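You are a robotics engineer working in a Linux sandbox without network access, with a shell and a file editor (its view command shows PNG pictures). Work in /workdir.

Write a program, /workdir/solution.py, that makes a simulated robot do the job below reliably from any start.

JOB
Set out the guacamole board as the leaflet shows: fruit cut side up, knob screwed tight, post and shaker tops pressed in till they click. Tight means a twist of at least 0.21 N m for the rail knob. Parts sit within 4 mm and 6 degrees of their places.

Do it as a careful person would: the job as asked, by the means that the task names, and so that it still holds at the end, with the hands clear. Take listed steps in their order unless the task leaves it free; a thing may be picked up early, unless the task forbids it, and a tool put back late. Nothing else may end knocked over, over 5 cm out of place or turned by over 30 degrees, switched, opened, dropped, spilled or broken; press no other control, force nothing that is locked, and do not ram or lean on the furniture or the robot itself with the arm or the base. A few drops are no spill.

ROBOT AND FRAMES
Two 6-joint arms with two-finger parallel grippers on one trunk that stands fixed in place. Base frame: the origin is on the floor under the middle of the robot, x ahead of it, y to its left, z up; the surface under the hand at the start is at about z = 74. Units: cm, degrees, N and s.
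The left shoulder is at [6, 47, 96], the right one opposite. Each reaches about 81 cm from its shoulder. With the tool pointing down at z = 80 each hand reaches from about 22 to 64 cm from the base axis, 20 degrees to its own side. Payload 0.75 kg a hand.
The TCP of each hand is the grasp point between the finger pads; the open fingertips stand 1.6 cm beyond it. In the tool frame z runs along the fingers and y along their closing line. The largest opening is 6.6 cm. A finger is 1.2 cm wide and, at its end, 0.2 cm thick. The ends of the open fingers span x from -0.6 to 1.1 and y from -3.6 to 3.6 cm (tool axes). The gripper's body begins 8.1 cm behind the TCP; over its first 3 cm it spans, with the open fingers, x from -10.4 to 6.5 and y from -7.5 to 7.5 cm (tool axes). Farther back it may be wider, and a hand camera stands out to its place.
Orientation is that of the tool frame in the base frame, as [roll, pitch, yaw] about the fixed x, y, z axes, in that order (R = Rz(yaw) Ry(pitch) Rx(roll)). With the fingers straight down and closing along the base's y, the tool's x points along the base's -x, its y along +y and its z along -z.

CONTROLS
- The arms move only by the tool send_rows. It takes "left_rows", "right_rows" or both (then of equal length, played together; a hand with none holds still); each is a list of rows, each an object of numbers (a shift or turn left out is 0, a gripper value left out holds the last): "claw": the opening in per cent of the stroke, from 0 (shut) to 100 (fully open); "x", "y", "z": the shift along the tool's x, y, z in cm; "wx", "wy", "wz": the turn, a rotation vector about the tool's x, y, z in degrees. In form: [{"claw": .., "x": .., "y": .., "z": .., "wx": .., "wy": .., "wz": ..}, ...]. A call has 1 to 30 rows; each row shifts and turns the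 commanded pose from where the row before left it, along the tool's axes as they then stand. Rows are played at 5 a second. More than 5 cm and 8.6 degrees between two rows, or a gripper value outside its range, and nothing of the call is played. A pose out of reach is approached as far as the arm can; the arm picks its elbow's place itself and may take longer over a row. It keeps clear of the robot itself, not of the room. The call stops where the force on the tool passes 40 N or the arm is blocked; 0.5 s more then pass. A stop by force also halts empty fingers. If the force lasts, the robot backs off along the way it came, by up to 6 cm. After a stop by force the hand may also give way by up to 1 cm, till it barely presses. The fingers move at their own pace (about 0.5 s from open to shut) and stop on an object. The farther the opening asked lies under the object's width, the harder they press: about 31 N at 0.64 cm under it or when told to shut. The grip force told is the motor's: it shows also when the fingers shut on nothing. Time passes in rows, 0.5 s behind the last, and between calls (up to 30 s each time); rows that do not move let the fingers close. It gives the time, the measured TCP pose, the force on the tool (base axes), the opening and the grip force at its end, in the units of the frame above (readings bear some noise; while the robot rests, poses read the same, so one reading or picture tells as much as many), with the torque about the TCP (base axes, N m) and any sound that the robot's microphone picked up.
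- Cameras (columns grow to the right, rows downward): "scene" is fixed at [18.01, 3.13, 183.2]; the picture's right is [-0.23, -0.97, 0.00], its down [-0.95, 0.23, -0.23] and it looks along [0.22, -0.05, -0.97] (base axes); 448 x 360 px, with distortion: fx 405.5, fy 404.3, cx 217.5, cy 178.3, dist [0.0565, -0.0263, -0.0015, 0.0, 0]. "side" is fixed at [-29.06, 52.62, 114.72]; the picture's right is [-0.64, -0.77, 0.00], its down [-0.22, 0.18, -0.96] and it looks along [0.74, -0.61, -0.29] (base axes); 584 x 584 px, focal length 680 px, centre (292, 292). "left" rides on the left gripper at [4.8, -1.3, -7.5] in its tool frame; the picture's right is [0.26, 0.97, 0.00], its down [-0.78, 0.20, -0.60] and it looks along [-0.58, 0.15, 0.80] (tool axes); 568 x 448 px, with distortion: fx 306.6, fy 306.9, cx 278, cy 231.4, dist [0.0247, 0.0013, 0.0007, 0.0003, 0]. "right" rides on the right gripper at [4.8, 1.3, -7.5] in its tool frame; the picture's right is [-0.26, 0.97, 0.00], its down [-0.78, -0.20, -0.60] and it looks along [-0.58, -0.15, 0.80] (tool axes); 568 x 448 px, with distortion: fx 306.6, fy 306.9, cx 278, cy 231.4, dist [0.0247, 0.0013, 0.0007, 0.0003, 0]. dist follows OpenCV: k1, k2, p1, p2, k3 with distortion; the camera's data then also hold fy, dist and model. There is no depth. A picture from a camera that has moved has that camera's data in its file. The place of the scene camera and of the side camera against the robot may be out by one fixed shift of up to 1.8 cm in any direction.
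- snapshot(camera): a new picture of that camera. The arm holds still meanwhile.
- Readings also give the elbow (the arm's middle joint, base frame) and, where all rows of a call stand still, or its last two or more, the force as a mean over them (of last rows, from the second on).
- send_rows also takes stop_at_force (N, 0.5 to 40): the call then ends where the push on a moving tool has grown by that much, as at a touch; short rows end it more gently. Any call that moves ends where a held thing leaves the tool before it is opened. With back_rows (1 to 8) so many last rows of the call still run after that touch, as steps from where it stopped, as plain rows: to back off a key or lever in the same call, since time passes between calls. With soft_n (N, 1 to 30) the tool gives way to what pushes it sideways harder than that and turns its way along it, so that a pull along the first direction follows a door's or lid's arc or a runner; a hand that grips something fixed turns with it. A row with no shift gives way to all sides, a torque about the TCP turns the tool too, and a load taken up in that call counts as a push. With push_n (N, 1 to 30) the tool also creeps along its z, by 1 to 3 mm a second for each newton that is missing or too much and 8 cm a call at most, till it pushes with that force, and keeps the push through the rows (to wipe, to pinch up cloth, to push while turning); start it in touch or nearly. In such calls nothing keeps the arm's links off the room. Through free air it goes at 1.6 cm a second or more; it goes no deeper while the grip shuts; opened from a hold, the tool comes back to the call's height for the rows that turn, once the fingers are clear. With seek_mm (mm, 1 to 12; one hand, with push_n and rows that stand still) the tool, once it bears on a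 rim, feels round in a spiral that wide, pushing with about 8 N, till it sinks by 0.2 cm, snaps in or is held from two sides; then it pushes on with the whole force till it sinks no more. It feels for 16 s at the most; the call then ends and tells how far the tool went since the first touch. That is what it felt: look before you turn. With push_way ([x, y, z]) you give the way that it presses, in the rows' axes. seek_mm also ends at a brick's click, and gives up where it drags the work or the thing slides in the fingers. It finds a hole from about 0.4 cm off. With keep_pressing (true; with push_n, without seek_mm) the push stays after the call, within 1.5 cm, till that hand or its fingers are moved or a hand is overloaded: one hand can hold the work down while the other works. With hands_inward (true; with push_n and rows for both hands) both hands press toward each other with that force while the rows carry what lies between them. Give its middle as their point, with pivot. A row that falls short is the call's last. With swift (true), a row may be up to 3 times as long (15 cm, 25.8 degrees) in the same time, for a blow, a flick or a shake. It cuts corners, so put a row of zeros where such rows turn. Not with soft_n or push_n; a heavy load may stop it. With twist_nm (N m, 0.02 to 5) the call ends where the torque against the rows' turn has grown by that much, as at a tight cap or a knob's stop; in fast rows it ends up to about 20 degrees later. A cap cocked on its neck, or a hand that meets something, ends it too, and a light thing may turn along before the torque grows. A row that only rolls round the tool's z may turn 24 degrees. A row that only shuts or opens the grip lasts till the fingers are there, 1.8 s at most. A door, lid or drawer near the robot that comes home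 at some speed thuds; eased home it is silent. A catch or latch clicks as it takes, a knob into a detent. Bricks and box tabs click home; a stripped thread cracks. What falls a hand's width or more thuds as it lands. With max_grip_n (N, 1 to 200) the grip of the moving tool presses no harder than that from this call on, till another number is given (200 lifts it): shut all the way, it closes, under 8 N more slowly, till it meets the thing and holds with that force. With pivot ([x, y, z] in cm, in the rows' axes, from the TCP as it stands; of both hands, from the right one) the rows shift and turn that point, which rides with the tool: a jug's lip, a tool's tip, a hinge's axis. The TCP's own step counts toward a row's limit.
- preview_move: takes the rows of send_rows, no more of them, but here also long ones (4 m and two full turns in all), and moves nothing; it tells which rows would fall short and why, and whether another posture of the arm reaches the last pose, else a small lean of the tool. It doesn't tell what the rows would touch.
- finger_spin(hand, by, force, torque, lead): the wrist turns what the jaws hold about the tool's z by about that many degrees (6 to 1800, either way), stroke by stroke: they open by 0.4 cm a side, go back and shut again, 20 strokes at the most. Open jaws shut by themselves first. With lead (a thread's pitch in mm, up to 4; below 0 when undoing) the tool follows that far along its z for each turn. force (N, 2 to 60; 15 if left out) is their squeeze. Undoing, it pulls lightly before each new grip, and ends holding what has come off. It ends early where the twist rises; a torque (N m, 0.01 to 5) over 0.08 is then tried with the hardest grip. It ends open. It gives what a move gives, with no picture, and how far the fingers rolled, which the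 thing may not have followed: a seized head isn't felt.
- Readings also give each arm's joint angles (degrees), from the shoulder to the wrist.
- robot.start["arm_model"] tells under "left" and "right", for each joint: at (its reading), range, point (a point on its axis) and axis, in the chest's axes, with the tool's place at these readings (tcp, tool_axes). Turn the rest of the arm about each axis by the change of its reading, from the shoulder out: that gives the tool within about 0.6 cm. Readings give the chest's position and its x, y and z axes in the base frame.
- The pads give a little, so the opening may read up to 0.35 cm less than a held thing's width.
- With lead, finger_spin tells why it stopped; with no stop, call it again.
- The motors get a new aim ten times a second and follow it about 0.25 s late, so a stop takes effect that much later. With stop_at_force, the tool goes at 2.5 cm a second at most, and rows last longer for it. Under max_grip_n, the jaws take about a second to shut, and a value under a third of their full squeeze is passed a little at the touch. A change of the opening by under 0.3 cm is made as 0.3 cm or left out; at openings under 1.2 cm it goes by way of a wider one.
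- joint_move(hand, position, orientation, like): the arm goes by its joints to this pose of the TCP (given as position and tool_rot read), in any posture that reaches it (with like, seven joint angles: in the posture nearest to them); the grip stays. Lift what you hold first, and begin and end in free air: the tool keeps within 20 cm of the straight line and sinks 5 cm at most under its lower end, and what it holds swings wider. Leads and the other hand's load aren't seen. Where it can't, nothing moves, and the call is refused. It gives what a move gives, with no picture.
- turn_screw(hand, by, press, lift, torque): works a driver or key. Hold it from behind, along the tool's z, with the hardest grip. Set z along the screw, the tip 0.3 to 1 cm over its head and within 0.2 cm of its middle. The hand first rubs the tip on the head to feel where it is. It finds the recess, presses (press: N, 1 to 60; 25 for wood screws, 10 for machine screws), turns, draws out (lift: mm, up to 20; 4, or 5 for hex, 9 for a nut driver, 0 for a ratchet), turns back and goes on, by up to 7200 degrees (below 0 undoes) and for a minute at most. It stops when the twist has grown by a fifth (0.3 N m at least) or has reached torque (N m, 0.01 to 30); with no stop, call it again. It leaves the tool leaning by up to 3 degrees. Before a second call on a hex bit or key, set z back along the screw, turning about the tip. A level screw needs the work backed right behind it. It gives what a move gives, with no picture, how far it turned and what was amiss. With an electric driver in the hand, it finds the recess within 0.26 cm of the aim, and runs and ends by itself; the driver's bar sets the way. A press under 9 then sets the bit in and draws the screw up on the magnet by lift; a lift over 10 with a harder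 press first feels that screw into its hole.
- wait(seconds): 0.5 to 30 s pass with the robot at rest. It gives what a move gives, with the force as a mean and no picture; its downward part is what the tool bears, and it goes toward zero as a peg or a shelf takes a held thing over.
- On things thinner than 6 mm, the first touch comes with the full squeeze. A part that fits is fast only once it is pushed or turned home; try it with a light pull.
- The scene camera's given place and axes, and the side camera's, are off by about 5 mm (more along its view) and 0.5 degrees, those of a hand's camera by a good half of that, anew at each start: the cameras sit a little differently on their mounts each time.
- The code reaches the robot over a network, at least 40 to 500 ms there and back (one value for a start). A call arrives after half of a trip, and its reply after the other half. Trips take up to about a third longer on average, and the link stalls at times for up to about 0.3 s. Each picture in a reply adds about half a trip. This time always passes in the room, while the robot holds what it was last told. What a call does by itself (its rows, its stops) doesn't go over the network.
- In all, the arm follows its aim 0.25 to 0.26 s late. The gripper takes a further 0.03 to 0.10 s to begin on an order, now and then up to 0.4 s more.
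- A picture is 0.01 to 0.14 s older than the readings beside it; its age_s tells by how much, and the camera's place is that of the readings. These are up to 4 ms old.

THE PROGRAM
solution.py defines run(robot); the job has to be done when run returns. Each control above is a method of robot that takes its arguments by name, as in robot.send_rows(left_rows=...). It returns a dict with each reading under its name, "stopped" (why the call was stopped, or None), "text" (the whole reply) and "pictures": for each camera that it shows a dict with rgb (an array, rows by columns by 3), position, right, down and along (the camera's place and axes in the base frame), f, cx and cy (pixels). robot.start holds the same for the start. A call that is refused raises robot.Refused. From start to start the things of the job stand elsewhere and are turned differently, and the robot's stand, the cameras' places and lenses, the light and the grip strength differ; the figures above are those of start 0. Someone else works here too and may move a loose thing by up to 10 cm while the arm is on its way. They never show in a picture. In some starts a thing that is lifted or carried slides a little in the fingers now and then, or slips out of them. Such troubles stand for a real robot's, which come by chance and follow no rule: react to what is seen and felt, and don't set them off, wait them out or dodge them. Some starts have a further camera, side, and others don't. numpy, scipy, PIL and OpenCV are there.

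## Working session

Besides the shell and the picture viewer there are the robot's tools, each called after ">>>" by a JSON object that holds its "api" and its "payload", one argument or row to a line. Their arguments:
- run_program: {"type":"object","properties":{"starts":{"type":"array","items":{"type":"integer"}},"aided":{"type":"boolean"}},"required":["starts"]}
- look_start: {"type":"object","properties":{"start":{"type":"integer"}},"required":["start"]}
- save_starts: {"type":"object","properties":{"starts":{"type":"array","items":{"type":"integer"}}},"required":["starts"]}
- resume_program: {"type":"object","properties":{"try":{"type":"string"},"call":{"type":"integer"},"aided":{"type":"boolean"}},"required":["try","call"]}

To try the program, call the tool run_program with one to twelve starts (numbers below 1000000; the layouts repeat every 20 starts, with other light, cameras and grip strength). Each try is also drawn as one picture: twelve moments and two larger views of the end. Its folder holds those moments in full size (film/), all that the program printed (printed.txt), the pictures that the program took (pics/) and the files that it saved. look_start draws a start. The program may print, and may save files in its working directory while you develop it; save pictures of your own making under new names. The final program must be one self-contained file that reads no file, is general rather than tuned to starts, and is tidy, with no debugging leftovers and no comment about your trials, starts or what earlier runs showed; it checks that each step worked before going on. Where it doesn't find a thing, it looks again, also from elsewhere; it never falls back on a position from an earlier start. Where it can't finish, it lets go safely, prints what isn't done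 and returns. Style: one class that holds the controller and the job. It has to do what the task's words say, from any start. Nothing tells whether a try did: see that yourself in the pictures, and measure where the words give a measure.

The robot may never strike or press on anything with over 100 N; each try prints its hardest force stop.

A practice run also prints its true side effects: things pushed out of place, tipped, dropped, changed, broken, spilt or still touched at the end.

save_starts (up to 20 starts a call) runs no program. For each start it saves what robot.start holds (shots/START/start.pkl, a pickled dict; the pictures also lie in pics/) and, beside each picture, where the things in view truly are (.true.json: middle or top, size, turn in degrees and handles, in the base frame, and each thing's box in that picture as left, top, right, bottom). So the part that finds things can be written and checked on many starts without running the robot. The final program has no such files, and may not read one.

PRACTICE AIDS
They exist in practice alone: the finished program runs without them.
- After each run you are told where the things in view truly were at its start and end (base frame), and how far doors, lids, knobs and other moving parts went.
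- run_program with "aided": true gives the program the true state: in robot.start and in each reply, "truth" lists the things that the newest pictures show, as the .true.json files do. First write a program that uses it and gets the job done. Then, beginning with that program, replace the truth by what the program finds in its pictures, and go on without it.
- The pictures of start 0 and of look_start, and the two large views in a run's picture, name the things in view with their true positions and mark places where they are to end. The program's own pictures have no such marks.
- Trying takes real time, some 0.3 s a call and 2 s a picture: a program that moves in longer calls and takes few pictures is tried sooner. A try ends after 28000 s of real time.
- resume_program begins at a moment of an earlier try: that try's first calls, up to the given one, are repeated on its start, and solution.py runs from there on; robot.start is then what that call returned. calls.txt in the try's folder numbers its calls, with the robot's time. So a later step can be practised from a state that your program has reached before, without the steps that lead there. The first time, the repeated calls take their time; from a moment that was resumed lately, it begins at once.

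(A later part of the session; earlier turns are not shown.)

```bash
cd /workdir && cat src/f_plan.py src/g_hand.py
```

```text
    # ------------------------------------------------------------ planning a carry

    def relief(self, *but):
        """A map of how high things reach, with one layer for each margin around them."""
        heights, patches = np.full((700, 500), TABLE, np.float32), []
        for shape, pose in self.bodies(*but):
            for rings in (carry(pose, p.rings) for p in shape.pieces):
                for low, high in zip(rings, rings[1:]):
                    cuts = np.linspace(low, high, 2 + int(norm(high[0] - low[0]) / 1.5))
                    patches += [(pair[:, 2].max(), shape, pair) for pair in map(np.vstack, zip(cuts, cuts[1:]))]
        for top, shape, points in sorted(patches, key=lambda patch: patch[0]):
            hull = cv2.convexHull(np.int32(np.round((points[:, :2] - MAP_CORNER) / CELL)))
            cv2.fillConvexPoly(heights, hull, TABLE + TRAY_FLOOR if shape is TRAY else top)
            if shape is TRAY:
                cv2.polylines(heights, [hull], True, top, 3)
        discs = [cv2.getStructuringElement(cv2.MORPH_ELLIPSE, (2 * round(m / CELL) - 1,) * 2) for m in MARGINS]
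        return np.dstack([cv2.dilate(heights, disc) for disc in discs])

    @staticmethod
    def intrusion(relief, poses, points):
        """How deep some points, carried by each of many poses, reach into each layer of the relief."""
        placed = np.float32(points @ poses[:, :3, :3].swapaxes(1, 2) + poses[:, None, :3, 3])
        return (sample(relief, (placed[..., :2] - np.float32(MAP_CORNER)) / CELL) - placed[..., 2:]).max(1)

    @staticmethod
    def opening(width):
        return np.clip(width + 1.4, 3.8, STROKE)

    def grasp_costs(self, arm, thing, pose, relief):
        """How awkward each hold of a part is, from each of the sides that look alike."""
        grasps, widths, costs = grasps_of(thing.shape)
        tools = pose @ grasps
        lifted = tools + 7 * np.outer((0, 0, 1, 0), (0, 0, 0, 1))
        leeway = np.minimum(self.leeway(arm, tools), self.leeway(arm, lifted) + 4)
        costs = costs + (1.3 + 5 * thing.shape.mass) * np.exp(-leeway.clip(0) / 7)
        costs += 3 * (1 + tools[..., 2, 2]) + joints_of(arm.side, tools)[..., 3::2]**2 @ (8e-5, 3e-5)
        for tool in thing.bad_grips:
            costs += 6 * np.exp(-np.square((tools - tool) / (.5, .5, .5, 3)).sum((-2, -1)))
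        costs[(leeway < 1) | (abs(tools[..., 2, 1]) > .35) | (tools[..., 2, 2] > -.3)] = NEVER
        for width in set(widths.ravel()):
            some = (widths == width) & (costs < NEVER)
            if some.any():
                depths = self.intrusion(relief, tools[some], hand_points(self.opening(width)))
                costs[some] += np.clip(2 * depths, 0, 1) @ MARGIN_COSTS + NEVER * (depths[:, 0] > .8)
        return costs

    def stopovers(self, thing, relief):
        """Poses in which a thing may be set down for a new grip: on the board's flat parts, and where the rail lay."""
        spots = [carry(self.board(), (x, y, 0)) for x, y in FLAT_SPOTS if thing.shape.radius < 3]
        spots += [carry(self.rail_home, (0, y, 0)) for y in span(10, 5) if self.rail_home is not None]
        poses = []
        for spot in spots:
            spot[2] = self.ground(spot)
            options = stances(thing.shape)[::2 if thing.shape.period > 90 else 1]
            if tilt_of(thing.pose) > 45:
                options += tipped(thing.shape, 90, 40)
            options = np.array([shifted(pose, spot) for pose in options])
            poses += list(options[self.intrusion(relief, options, thing.shape.corners)[:, 2] < .2])
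        return poses

    def plan(self, thing):
        """The first leg of the best way to bring a thing to its place, with as many new grips as that takes."""
        relief, poses, costs = self.relief(thing), [thing.pose, self.board() @ thing.place], []
        for more in ([], self.stopovers(thing, relief)):
            poses += more
            costs += [[self.grasp_costs(arm, thing, pose, relief) for arm in self.arms]
                      for pose in poses[len(costs):]]
            best = np.min(costs, -1)                     # pose, arm, hold
            best[1] *= 1.5
            legs = best[:, None] + best[None] + LEG_COST
            steps = legs.min((2, 3))
            onward = np.where(np.arange(len(poses)) == 1, 0, NEVER)
            for _ in range(4):
                onward = np.minimum(onward, (steps + onward).min(1))
            if onward[0] < 2 * LEG_COST:
                break
        note('plan', thing.name, onward[0], len(poses))  #DBG
        if onward[0] >= NEVER:
            return None
        to = (steps[0] + onward)[1:].argmin() + 1
        side, hold = np.unravel_index(legs[0, to].argmin(), best.shape[1:])
        grasps, widths, _ = grasps_of(thing.shape)
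        grasp, last = (grasps[hold, costs[k][side][hold].argmin()] for k in (0, to))
        return Record(arm=self.arms[side], grasp=grasp, width=widths[hold, 0], final=to == 1,
                      costs=(best[0, side, hold], best[to, side, hold]),  #DBG
                      target=inv(self.board()) @ poses[to] @ last @ inv(grasp))

    # ------------------------------------------------------------ picking and placing

    def swing(self, arm, start, goal, pace):
        """Poses from start to goal along which the joints turn evenly, while a held thing stays as level as it can."""
        first, last = joints_of(arm.side, start), joints_of(arm.side, goal)
        rough = [chain(arm.side, joints)[0] for joints in np.linspace(first, last, 5)]
        turns = np.r_[(last - first) / 1.5, [4 * norm(difference(*pair)[3:]) for pair in zip(rough, rough[1:])]]
        count = int(max(norm(goal[:3, 3] - start[:3, 3]) / pace, abs(turns).max() / 8)) + 2
        speeds = np.minimum(1, np.minimum(np.arange(count) + 1, np.arange(count)[::-1] + 1) / 2)
        shares, paths = (np.cumsum(speeds) / speeds.sum())[:, None], []
        for righting, timing in product((1, .5, 0) if arm.held else (0,), (1, 2.5, .4)):
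            path = []
            for share, joints in zip(shares, first + (last - first) * shares**np.r_[1, 1, 1, [timing] * 3]):
                pose = chain(arm.side, joints)[0]
                up = pose[:3, :3] @ unit((1 - share) * start[2, :3] + share * goal[2, :3])
                turn = righting * np.degrees(np.arccos(min(up[2], 1))) * unit(np.cross(up, UP))
                path.append(twist(np.r_[0, 0, 0, turn], carry(pose, -HAND * UP)) @ pose)
            paths.append(np.array(path))
            if self.leeway(arm, paths[-1]).min() > min(2, self.leeway(arm, start), self.leeway(arm, goal)) - 3:
                break
        return paths[-1]

    def travel(self, arm, goal, width=None):
        """Takes the hand up, over all that stands in the way, and down to the goal."""
        start, points, pace = self.tool(arm), hand_points(self.width(arm) if width is None else STROKE), 4.5
        if arm.held:
            points, pace = np.vstack([points, carry(arm.grip, arm.held.shape.points)]), 3
        path = self.swing(arm, start, goal, pace)
        poses = np.array([start] + self.line(start, *path, pace=1.5))
        clear = (poses[:, 2, 3] + self.intrusion(self.relief(arm.held), poses, points)[:, -1]).max() + 1.3
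        clear += 4 * arm.held.shape.mass if arm.held else 0
        path[:, 2, 3] = np.maximum(np.linspace(start[2, 3], goal[2, 3], len(path)), clear)
        rise = self.line(start, shifted(start, (clear - start[2, 3]) * UP), pace=pace) if clear > start[2, 3] else []
        fall = self.line(path[-1], goal, pace=pace) if clear > goal[2, 3] else []
        note(' travel', arm.side, goal[:3, 3], 'clear', clear, 'rows', len(rise), len(path), len(fall), 'leeway', self.leeway(arm, path).min())  #DBG
        if arm.held: note('   tilt on the way', max(tilt_of(p @ arm.grip) for p in path))  #DBG
        if not self.follow(arm, rise + list(path) + fall, width):
            raise InterruptedError('the arm was stopped on its way')

    def jaws(self, arm, width, **options):
        self.send(arm, [arm.command], [width], **options)

    def pick(self, thing, leg):
        """Grips a thing as planned, checking its place on the way down."""
        arm, planned = leg.arm, thing.pose
        self.park(self.arms[arm is self.left])
        self.travel(arm, shifted(planned @ leg.grasp, 4.5 * UP), self.opening(leg.width))
        for above in (True, False):
            if not self.refind(thing, [self.look(arm)]):
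                raise InterruptedError(f'the {thing.name} is not seen where it was')
            if norm(difference(thing.pose, planned) / (1, 1, 1, 15, 15, 15)) > 1.2:
                raise InterruptedError(f'the {thing.name} stands otherwise than planned')
            goal = thing.pose @ leg.grasp
            note('  pick miss', difference(goal, self.tool(arm)))  #DBG
            if above:
                if abs(difference(shifted(goal, 4.5 * UP), self.tool(arm))[:3] @ goal[:3, 1]) > .2:
                    self.move(arm, shifted(goal, 3.3 * UP), pace=2)
                self.move(arm, shifted(goal, 3 * UP), goal, pace=2)
            elif norm(difference(goal, self.tool(arm))[:3]) > .15:
                self.move(arm, self.steer(arm, FINGERTIP, carry(goal, FINGERTIP) - carry(self.tool(arm), FINGERTIP)))
        self.jaws(arm, 0, max_grip_n=HOLDS[thing.shape][0])
        note('  closed', self.width(arm), self.reading[arm.side + '_grip_force'], difference(goal, self.tool(arm)))  #DBG
        if not -.8 < self.width(arm) - leg.width < .6:
            self.jaws(arm, self.opening(leg.width))
            raise InterruptedError(f'the fingers missed the {thing.name}')
        arm.held, arm.grip, arm.pinch = thing, inv(self.tool(arm)) @ thing.pose, leg.width
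        arm.grip[1, 3] -= (arm.grip @ leg.grasp)[1, 3]
        arm.origin, arm.picked_at = thing.pose, self.tool(arm)

    def rise(self, arm, height, pace=2):
        self.move(arm, shifted(self.tool(arm), height * UP), pace=pace)

    def let_go(self, arm):
        arm.held = None
        self.jaws(arm, self.opening(arm.pinch) - .3)
        self.rise(arm, 4.5)

    def check_room(self, arm, pose):
        """Gives up if the hand, as it now holds its thing, has no room to bring that into a pose."""
        tool = pose @ inv(arm.grip)
        depth = self.intrusion(self.relief(arm.held), tool[None], hand_points(self.width(arm)))[0, 0]
        if depth > 1.2 or self.leeway(arm, tool) < -12:
            note('   no room', depth, self.leeway(arm, tool))  #DBG
            raise InterruptedError(f'the {arm.held.name} has turned too far in the fingers')

    def line_up(self, arm, target, entry, within=.08, in_rail=False):
        """Brings the held thing over a target (in the board's frame), looking till it is there."""
        thing = arm.held
        above = shifted(self.board() @ target, (max(entry, .6) + 1.3) * UP) @ inv(arm.grip)
        if norm(difference(above, self.tool(arm))[:2]) > 2:
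            self.check_room(arm, self.board() @ target)
            self.travel(arm, above)
        for _ in range(4):
            view = self.look(arm)
            goal = self.board() @ shifted(target, self.hole_shift(thing, view) if in_rail else 0)
            miss = difference(shifted(goal, (entry + 1) * UP), thing.pose)
            miss[5] *= thing.shape.period > 0
            note('  line up', miss)  #DBG
            size = max(abs(miss[:3] / (.5, .5, .7)).max(), norm(miss[3:]) / 2)
            if size > 3:
                self.check_room(arm, goal)
            if size > 1 and not self.move(arm, twist(miss, thing.pose[:3, 3]) @ self.tool(arm), pace=1):
                raise InterruptedError('the arm was stopped over the place')
            if size < 1.45:
                break
        self.settle(arm, arm.grip[:3, 3], goal[:3, 3] + .9 * entry * UP, within)

    @staticmethod
    def can_press(arm):
        """Whether the held thing bears a push, and is gripped near enough to its middle to pass one on."""
        return arm.held.shape not in (CUP, LIME, AVOCADO) and norm(inv(arm.grip)[:2, 3]) < 6.5

    def feel_in(self, arm):
        down = -self.tool(arm)[2, :3]
        self.call('send_rows', **{arm.side + '_rows': [{'x': 0}] * 2}, push_n=9, seek_mm=4, push_way=down.tolist())
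        self.rest(arm)
        self.check_hold(arm)
        self.doubt[:3, :3] += np.diag([.05, .05, .1])**2

    def press_home(self, arm):
        """Presses down ever harder till the catch is heard to take."""
        for force in (24, 30, 34):
            if not self.catch.clicked:
                self.press(arm, force)

    def seat(self, arm, target, aside):
        """One try, aimed a little aside, at getting the held thing into its place; if it fails, that is lifted off."""
        thing = arm.held
        ahead = [entry for entry in thing.entries[:-1] if not self.sits(thing, .5, entry - .3, 15)]
        for entry in ahead + thing.entries[-1:]:
            self.line_up(arm, shifted(target, aside), entry)
            foot, floor = arm.grip[:3, 3], (self.board() @ target)[2, 3]
            self.lower(arm, foot, floor + max(entry - .7, -.25))
            note('  entered', difference(inv(self.board()) @ thing.pose, target))  #DBG
            stuck = thing.pose[2, 3] > floor + max(entry - .35, .25)
            if stuck:
                break
        if stuck and self.can_press(arm):
            if entry == thing.entries[-1]:
                self.feel_in(arm)
        elif thing.pose[2, 3] < floor + max(entry - .25, .6):
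            self.lower(arm, foot, floor - .25)
        note('  down', difference(inv(self.board()) @ thing.pose, target))  #DBG
        self.look(arm)
        note('  seen', difference(inv(self.board()) @ thing.pose, target)); note_truth(self, thing)  #DBG
        limits = max(.5, entry), np.clip(.6 * entry, .35, .55), 11 if thing is self.rail else 8
        if thing.clicked or self.sits(thing, *limits):
            return True
        self.rise(arm, floor + entry + 1 - thing.pose[2, 3], 1)
        return False

    def seat_cup(self, arm, target, aside):
        """The same for a cup, which goes down in stages since the rail tips under it, and draws the rail straight."""
        cup, rim = arm.held, arm.held.entries[0]
        for height, lag in ((rim - .7, .4), (rim - 1.9, .65), (.25, rim)):
            if self.sits(cup, 1.3, height + .4, 15):
                continue
            goal = (self.board() @ target)[:3, 3] + height * UP
            if height > rim - 1:
                self.line_up(arm, shifted(target, aside), rim, in_rail=True)
                self.lower(arm, arm.grip[:3, 3], goal[2])
            else:
                self.move(arm, shifted(self.tool(arm), goal - cup.pose[:3, 3]), pace=1)
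            note('  stage', height, difference(inv(self.board()) @ cup.pose, target))  #DBG
            if cup.pose[2, 3] > goal[2] + lag:
                self.look(arm); note_truth(self, cup); note_truth(self, self.rail)  #DBG
                self.rise(arm, goal[2] - height + rim + 1.2 - cup.pose[2, 3], 1)
                return False
        for limit in (.15, .22, .3):
            off = self.hole_shift(cup, self.look(arm))[0]
            note('  square', off, difference(inv(self.board()) @ cup.pose, target)); note_truth(self, cup)  #DBG
            if abs(off) < limit:
                break
            self.move(arm, self.steer(arm, arm.grip[:3, 3], -np.clip(off, -.4, .4) * self.board()[:3, 0]))
        self.lower(arm, arm.grip[:3, 3], (self.board() @ target)[2, 3] - .2)
        return True

    def set_down(self, arm, target):
        self.line_up(arm, target, .4, .15)
        self.lower(arm, arm.grip[:3, 3], (self.board() @ target)[2, 3] - .25)
        self.let_go(arm)
```

```bash
cd /workdir && cat src/h_job.py; cat rp.py; cat runs/030_start411/printed.txt; cat runs/030_start419/printed.txt
```

```text
    # ------------------------------------------------------------ the job

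    def sits(self, thing, aside=.35, above=.35, degrees=5):
        """Whether a thing is known to be in its place, within some limits."""
        if thing.pose is None:
            return False
        pose = inv(self.board() @ thing.place) @ thing.pose
        turn = abs(wrap(yaw_of(pose), thing.shape.period)) if thing.shape.period else 0
        return norm(pose[:2, 3]) < aside and pose[2, 3] < above and max(tilt_of(pose), turn) < degrees

    def inspect(self, thing):
        """Measures a thing from two sides; if it is gone, it counts as lost."""
        if thing.pose is not None:
            if not self.refind(thing, self.look_round(thing, middle_of(thing.shape, thing.pose), 45, 20, 2)):
                thing.bad_sightings.append(thing.pose[:3, 3])
                self.lose(thing)

    def carry_leg(self, thing, leg):
        """Takes a thing to its place or to a stopover. True if it is seen to stand there."""
        arm, seated, seat = leg.arm, self.sits(thing), self.seat_cup if thing.shape is CUP else self.seat
        ahead = unit(-(leg.target @ leg.grasp)[:3, 0] * (1, 1, 0))      # the way in which the camera tells least
        asides = (-.15, -.45, -.15, .15) if thing.shape is MORTAR else (0, 0, .22, -.22)
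        self.pick(thing, leg)
        if not leg.final:
            self.set_down(arm, leg.target)
        elif seated or any(seat(arm, leg.target, aside * ahead) for aside in asides):
            if thing in (self.catch, self.rail) and self.can_press(arm):
                self.press_home(arm)
            if thing is self.catch and not thing.clicked:
                thing.bad_grips.append(self.tool(arm))
            self.let_go(arm)
        else:
            raise InterruptedError(f'the {thing.name} did not go in')
        seen = self.refind(thing, [self.look(arm)])
        note('  SET', thing.name, leg.final, seen, difference(inv(self.board()) @ thing.pose, leg.target)); note_truth(self, thing)  #DBG
        return seen and (self.sits(thing) or not leg.final)

    def back_out(self, arm):
        """Gets a hand clear after a mishap. What it holds goes back, as upright as there is room for, or else down."""
        for share in (0, 0, .5, 1):
            with suppress(InterruptedError):
                self.rise(arm, 3)
                if arm.held:
                    shape, slip = arm.held.shape, difference(arm.picked_at @ arm.grip, arm.origin)
                    pose = twist(share * slip * (0, 0, 0, 1, 1, 1), middle_of(shape, arm.origin)) @ arm.origin
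                    pose = shifted(pose, (lowest(shape, arm.origin) - lowest(shape, pose)) * UP)
                    self.set_down(arm, inv(self.board()) @ pose)
                return
        if arm.held:
            self.rise(arm, self.intrusion(self.relief(arm.held), arm.held.pose[None], arm.held.shape.points)[0, 0], 1)
            self.let_go(arm)

    def bring(self, thing):
        """Brings a thing to its place, with new grips and new looks as needed. True once it is seen to sit there."""
        stumped = False
        for tries_left in range(9, -1, -1):
            if thing.pose is None and not self.hunt(thing):
                return False
            if self.sits(thing) and (thing.clicked or thing is not self.catch):
                return True
            if not tries_left or self.reading['time'] > PATIENCE:
                return False
            if thing.shape is MORTAR:
                self.find_feet(thing)
            elif thing.shape in (CUP, POT) and tilt_of(thing.pose) > 45:
                self.find_mouth(thing)
            if thing.pose is None:
                continue
            note_truth(self, thing); note('   believed', (inv(self.board()) @ thing.pose)[:3, 3], yaw_of(inv(self.board()) @ thing.pose), tilt_of(thing.pose))  #DBG
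            leg = self.plan(thing)
            if leg is None and stumped:
                return False
            if leg is None:
                self.inspect(thing)
                stumped = thing.pose is not None
                continue
            note('LEG', thing.name, leg.arm.side, leg.final, 'lean', np.degrees(np.arcsin(-leg.grasp[2, 0])), np.array(leg.costs))  #DBG
            planned = thing.pose @ leg.grasp
            try:
                if self.carry_leg(thing, leg):
                    continue
            except InterruptedError as trouble:
                print(f'Trying again: {trouble}.')
                note('TROUBLE', trouble)  #DBG
                carried = leg.arm.held
                thing.bad_grips.append(self.board() @ leg.target @ leg.grasp if carried else planned)
                self.back_out(leg.arm)
                if carried:
                    self.doubt += .005 * FIRST_DOUBT
                    self.tour(leg.arm, VIEWPOINTS[:2])
            self.inspect(thing)
        return False

    def stroke_for(self, knob):
        """The arm and the tool poses (in the knob's frame) of the longest easy clockwise turn about the knob."""
        grasps, relief, strokes = grasps_of(KNOB)[0], self.relief(knob, self.post), []
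        for arm in self.arms:
            costs = self.grasp_costs(arm, knob, knob.pose, relief)
            worst = costs
            for count in range(1, 13):
                worst = np.maximum(worst, np.roll(costs, count, 1))
                hold, side = np.unravel_index(worst.argmin(), worst.shape)
                strokes.append((worst.min() + 30 / count, arm, grasps[hold, side], 10 * count))
        return min(strokes, key=lambda stroke: stroke[0])[1:]

    def screw(self, knob):
        """Runs the knob down with a light grip, and tightens it with a firm one. True once it holds against that."""
        def turned(angle):
            return self.board() @ level((RAIL_X, 0, height), -angle) @ grasp

        def stroke(grip, step, limit):
            """One turn, and back with open fingers. True if the knob resisted with the limit's twist."""
            angles = np.linspace(0, sweep_angle, int(sweep_angle / step) + 2)[1:31]
            self.jaws(arm, 0, max_grip_n=grip)
            if self.width(arm) < 2.3:
                self.jaws(arm, 5)
                return False
            self.follow(arm, [shifted(turned(angle), -.4 * UP) for angle in angles], twist_nm=limit)
            resisted = 'torque' in str(self.stopped) or self.reading[arm.side + '_torque'][2] > limit
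            reached = -yaw_of(self.tool(arm) @ inv(turned(0)))
            note('   turned', grip, resisted, reached, difference(turned(reached), self.tool(arm))[:3], self.width(arm), self.reading[arm.side + '_torque'], self.reading[arm.side + '_contact_force'])  #DBG
            if resisted and limit == TIGHT:
                self.press_home(arm)
            self.jaws(arm, 5)
            self.follow(arm, [turned(angle) for angle in np.linspace(reached, 0, 3 + int(abs(reached) / 7.5))[1:]])
            return resisted

        height, seat, knob.pose = knob.place[2, 3], RAIL_Z + RAIL.height, self.board() @ knob.place
        arm, grasp, sweep_angle = self.stroke_for(knob)
        note('STROKE', arm.side, sweep_angle, 'lean', np.degrees(np.arcsin(-grasp[2, 0])))  #DBG
        self.park(self.arms[arm is self.left])
        self.travel(arm, shifted(turned(0), 3 * UP), 5)
        self.move(arm, turned(0), pace=1.5)
        firm, held_firm = False, 0
        for count in range(45):
            view = self.look(arm)
            found = self.measure(knob, [view], self.board() @ level((RAIL_X, 0, height)), [.05, .05, .3, 1, 1, 1],
                                 (9, 6, 4, 3, 2, 2))
            knob.pose = found.pose
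            height = np.clip(knob.pose[2, 3] - TABLE - THICKNESS, seat, knob.place[2, 3] + .15)
            note('  knob', found.quality, (inv(self.board()) @ knob.pose)[:3, 3]); note_truth(self, knob); trace_things(self, view)  #DBG
            if held_firm == 2 or found.quality < .2:
                break
            resisted = stroke(200, 3, TIGHT) if firm else stroke(16, 7.5, SNUG)
            held_firm = held_firm + 1 if firm and resisted else 0
            firm = resisted or count > 30
        self.rise(arm, 4.5)
        return held_firm == 2 and height < seat + .45

    def press_post(self):
        """Presses the post home again by the knob's top. True if it clicks, or if the rail is seen to lie low."""
        relief, pose = self.relief(self.knob, self.post), self.board() @ level((RAIL_X, 0, RAIL_Z + RAIL.height))
        costs = {arm: self.grasp_costs(arm, self.knob, pose, relief) for arm in self.arms}
        arm = min(costs, key=lambda arm: costs[arm].min())
        tool = pose @ grasps_of(KNOB)[0].reshape(-1, 4, 4)[costs[arm].argmin()]
        tip = FINGERTIP + (np.clip(-4 * tool[2, 0], -.5, .5), 0, 0)
        self.park(self.arms[arm is self.left])
        self.travel(arm, shifted(tool, carry(pose, (KNOB.height + 1.5) * UP) - carry(tool, tip)), 0)
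        self.look(arm)
        top = carry(self.board(), (RAIL_X, 0, RAIL_Z + RAIL.height + KNOB.height))
        self.settle(arm, tip, top, .2)
        self.lower(arm, tip, top[2] - .2)
        note('  on knob', carry(self.tool(arm), tip) - top, tool[2, 0])  #DBG
        self.press(arm, 26)
        if not self.post.clicked:
            self.press(arm, 32)
        note('  on knob', carry(self.tool(arm), tip) - top); self.look(arm); note_truth(self, self.rail)  #DBG
        self.rise(arm, 4.5)
        if not self.post.clicked:
            self.refind(self.rail, self.look_round(self.rail, pose[:3, 3], 40, 22, 2))
            self.post.clicked = self.sits(self.rail, above=.25)
            note('  RAIL', difference(inv(self.board()) @ self.rail.pose, self.rail.place)); note_truth(self, self.rail)  #DBG
        return self.post.clicked

    def do_step(self, thing):
        """One step of the leaflet. True if it is seen, heard or felt to be done."""
        self.catch = thing if thing.shape is TOP else self.post
        if thing is self.post and self.knob.done:
            return self.press_post()
        self.glance()
        if thing is not self.knob:
            return self.bring(thing)
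        for _ in range(2):
            if not self.bring(thing):
                break
            checkpoint(self, 'screw')  #DBG
            if self.screw(thing):
                return True
            self.inspect(thing)
        return False

    def attempt(self, thing):
        checkpoint(self, thing.name)  #DBG
        try:
            thing.done = self.do_step(thing)
        except InterruptedError as trouble:
            print(f'The {thing.name} has to wait: {trouble}.')
            note('WAIT', trouble)  #DBG
            thing.done = False
            for arm in self.arms:
                self.back_out(arm)
        note('DONE', thing.name, thing.done)  #DBG

    def work(self):
        """Goes through the steps that are left; each waits for the one that it builds on.

        A cup that rubs on the rail may lever the post out of its catch, so that is pressed again after the cups.
        """
        left = [thing for thing in self.steps if not thing.done]
        last_cup = [thing for thing in left if thing.shape is CUP][-1:]
        for thing in left:
            if (thing.base is None or thing.base.done) and self.reading['time'] < PATIENCE:
                self.attempt(thing)
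                if self.knob.done and (thing in last_cup or not self.post.clicked):
                    self.attempt(self.post)

    def review(self):
        """Looks the board over from both sides; a part that no longer sits in its place counts as not done."""
        views = []
        for y in (11, 4, -4, -11):
            views += self.look_round(None, carry(self.board(), (0, y, 3)), 55, 27, 2)
        views = [view for view in views if view.anchored]
        for thing in self.steps[::-1]:
            if thing.done and not any(other.done and other.base is thing for other in self.steps):
                limits = .36 if thing.shape is CUP else .45, .6, 8
                if not (self.refind(thing, views) and self.sits(thing, *limits)):
                    note('REVIEW?', thing.name, difference(inv(self.board()) @ thing.pose, thing.place))  #DBG
                    self.inspect(thing)
                    thing.done = self.sits(thing, *limits)
                if thing.pose is not None: note('REVIEW', thing.name, thing.done, difference(inv(self.board()) @ thing.pose, thing.place)); note_truth(self, thing)  #DBG

    def run(self):
        try:
            if self.scene_pose is not None: self.survey = lambda: 0  #DBG
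            self.survey()
            for _ in range(3):
                self.work()
                checkpoint(self, 'review')  #DBG
                self.review()
                if all(thing.done for thing in self.steps) or self.reading['time'] > PATIENCE:
                    break
        except InterruptedError as trouble:
            print(f'Giving up: {trouble}.')
        for arm in self.arms:
            with suppress(InterruptedError):
                if arm.held:
                    self.back_out(arm)
                self.park(arm)
        left = [thing.name for thing in self.steps if not thing.done]
        print('Not done: ' + ', '.join(left) + '.' if left else 'The board is set out.')


def run(robot):
    Job(robot).run()
"""offline replay of the survey of an unaided (final build) run from its pics"""
from dv import *
import json,os
def pic(run,name):
    d=json.load(open(f'runs/{run}/pics/{name}.json')); d['rgb']=np.array(Image.open(f'runs/{run}/pics/{name}.png').convert('RGB')); return d
def names(run): return sorted(os.path.basename(f)[:-4] for f in glob.glob(f'runs/{run}/pics/*.png'))
def replay(run):
    st=pickle.load(open('shots/0/start.pkl','rb')); j=Job(Record(start=st))
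    N=[n for n in names(run) if not n.startswith('000')]
    for a in j.arms:
        if not j.find_mount(a,make_view(pic(run,'000_'+a.side),a.side)): j.find_mount(a,make_view(pic(run,N.pop(0)),a.side))
    sc=make_view(pic(run,N[0]),'scene'); board=j.find_board(sc); j.errors[:3]=*board[:2,3],yaw_of(board)
    V=[]
    for n in N[1:]:
        if 'scene' in n: break
        V.append(j.hand_view(j.arms['right' in n],pic(run,n)))
    for v in V: v.pose=j.board()@inv(v.board)@v.pose if v.anchored else j.modelled(v.arm,v.read,j.errors)@v.arm.mount
    j.scene_pose=sc.pose=j.board()@inv(board)@sc.pose
    return j,V+[sc]
if __name__=='__main__':
    j,V=replay(sys.argv[1])
    for t in j.things:
        if j.search(t,V) and t.shape is TRAY: j.find_casts(V)
Trying again: the knob slipped out of the fingers.
Trying again: the avocado has turned too far in the fingers.
Not done: knob, onion cup, tomato cup, cilantro cup, chili cup.
Not done: post, rail, knob, onion cup, tomato cup, cilantro cup, chili cup.
```

```bash
cd /workdir && ls runs/030_start411/pics | grep png | sed -n '30,85p' | tr '\n' ' '; cat runs/030_start411/calls.txt | sed -n '128,185p' | cut -c1-140
```

```text
089_scene.png 091_right.png 094_right.png 099_right.png 103_right.png 111_right.png 114_right.png 117_scene.png 119_right.png 121_right.png 130_left.png 133_left.png 136_left.png 139_scene.png 141_left.png 144_left.png 146_scene.png 148_left.png 150_left.png 152_left.png 155_left.png 157_left.png 159_left.png 164_left.png 166_left.png 168_left.png 175_left.png 177_left.png 179_left.png 189_left.png 192_left.png 194_scene.png 196_right.png 198_right.png 202_right.png 214_right.png 218_right.png 220_scene.png 222_right.png 224_right.png 227_right.png 236_right.png 239_right.png 241_scene.png 243_right.png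 245_right.png 249_right.png 259_right.png 263_right.png 265_scene.png 267_right.png 269_right.png 272_right.png 282_right.png 287_right.png 289_scene.png 128 234.2 s snapshot
129 237.8 s send_rows
130 237.9 s snapshot
131 242.3 s send_rows
132 242.5 s snapshot
133 244.4 s send_rows
134 244.6 s snapshot
135 245.8 s send_rows
136 246.9 s send_rows
137 252.4 s send_rows
138 252.6 s snapshot
139 255.5 s send_rows
140 255.7 s snapshot
141 258.4 s send_rows
142 258.6 s snapshot
143 261.8 s send_rows
144 263.3 s send_rows
145 265.1 s send_rows
146 282.0 s send_rows
147 282.9 s joint_move
148 283.1 s snapshot
149 285.9 s send_rows
150 286.1 s snapshot
151 289.0 s send_rows
152 289.2 s snapshot
153 291.0 s send_rows
154 292.5 s send_rows
155 294.0 s send_rows
156 295.5 s send_rows
157 296.9 s send_rows
158 298.4 s send_rows
159 300.5 s send_rows
160 301.8 s send_rows
161 301.9 s snapshot
162 303.4 s send_rows
163 304.9 s send_rows
164 305.0 s snapshot
165 308.9 s send_rows
166 309.1 s snapshot
167 313.2 s send_rows
168 313.4 s snapshot
169 315.1 s send_rows
170 315.3 s snapshot
171 316.4 s send_rows
172 317.5 s send_rows
173 322.0 s send_rows
174 322.1 s snapshot
175 323.6 s send_rows
176 325.1 s send_rows
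177 326.6 s send_rows
178 328.1 s send_rows
179 329.7 s send_rows
180 331.1 s send_rows
181 332.6 s send_rows
182 334.7 s send_rows
183 341.5 s send_rows
184 342.4 s joint_move
185 342.6 s snapshot
```

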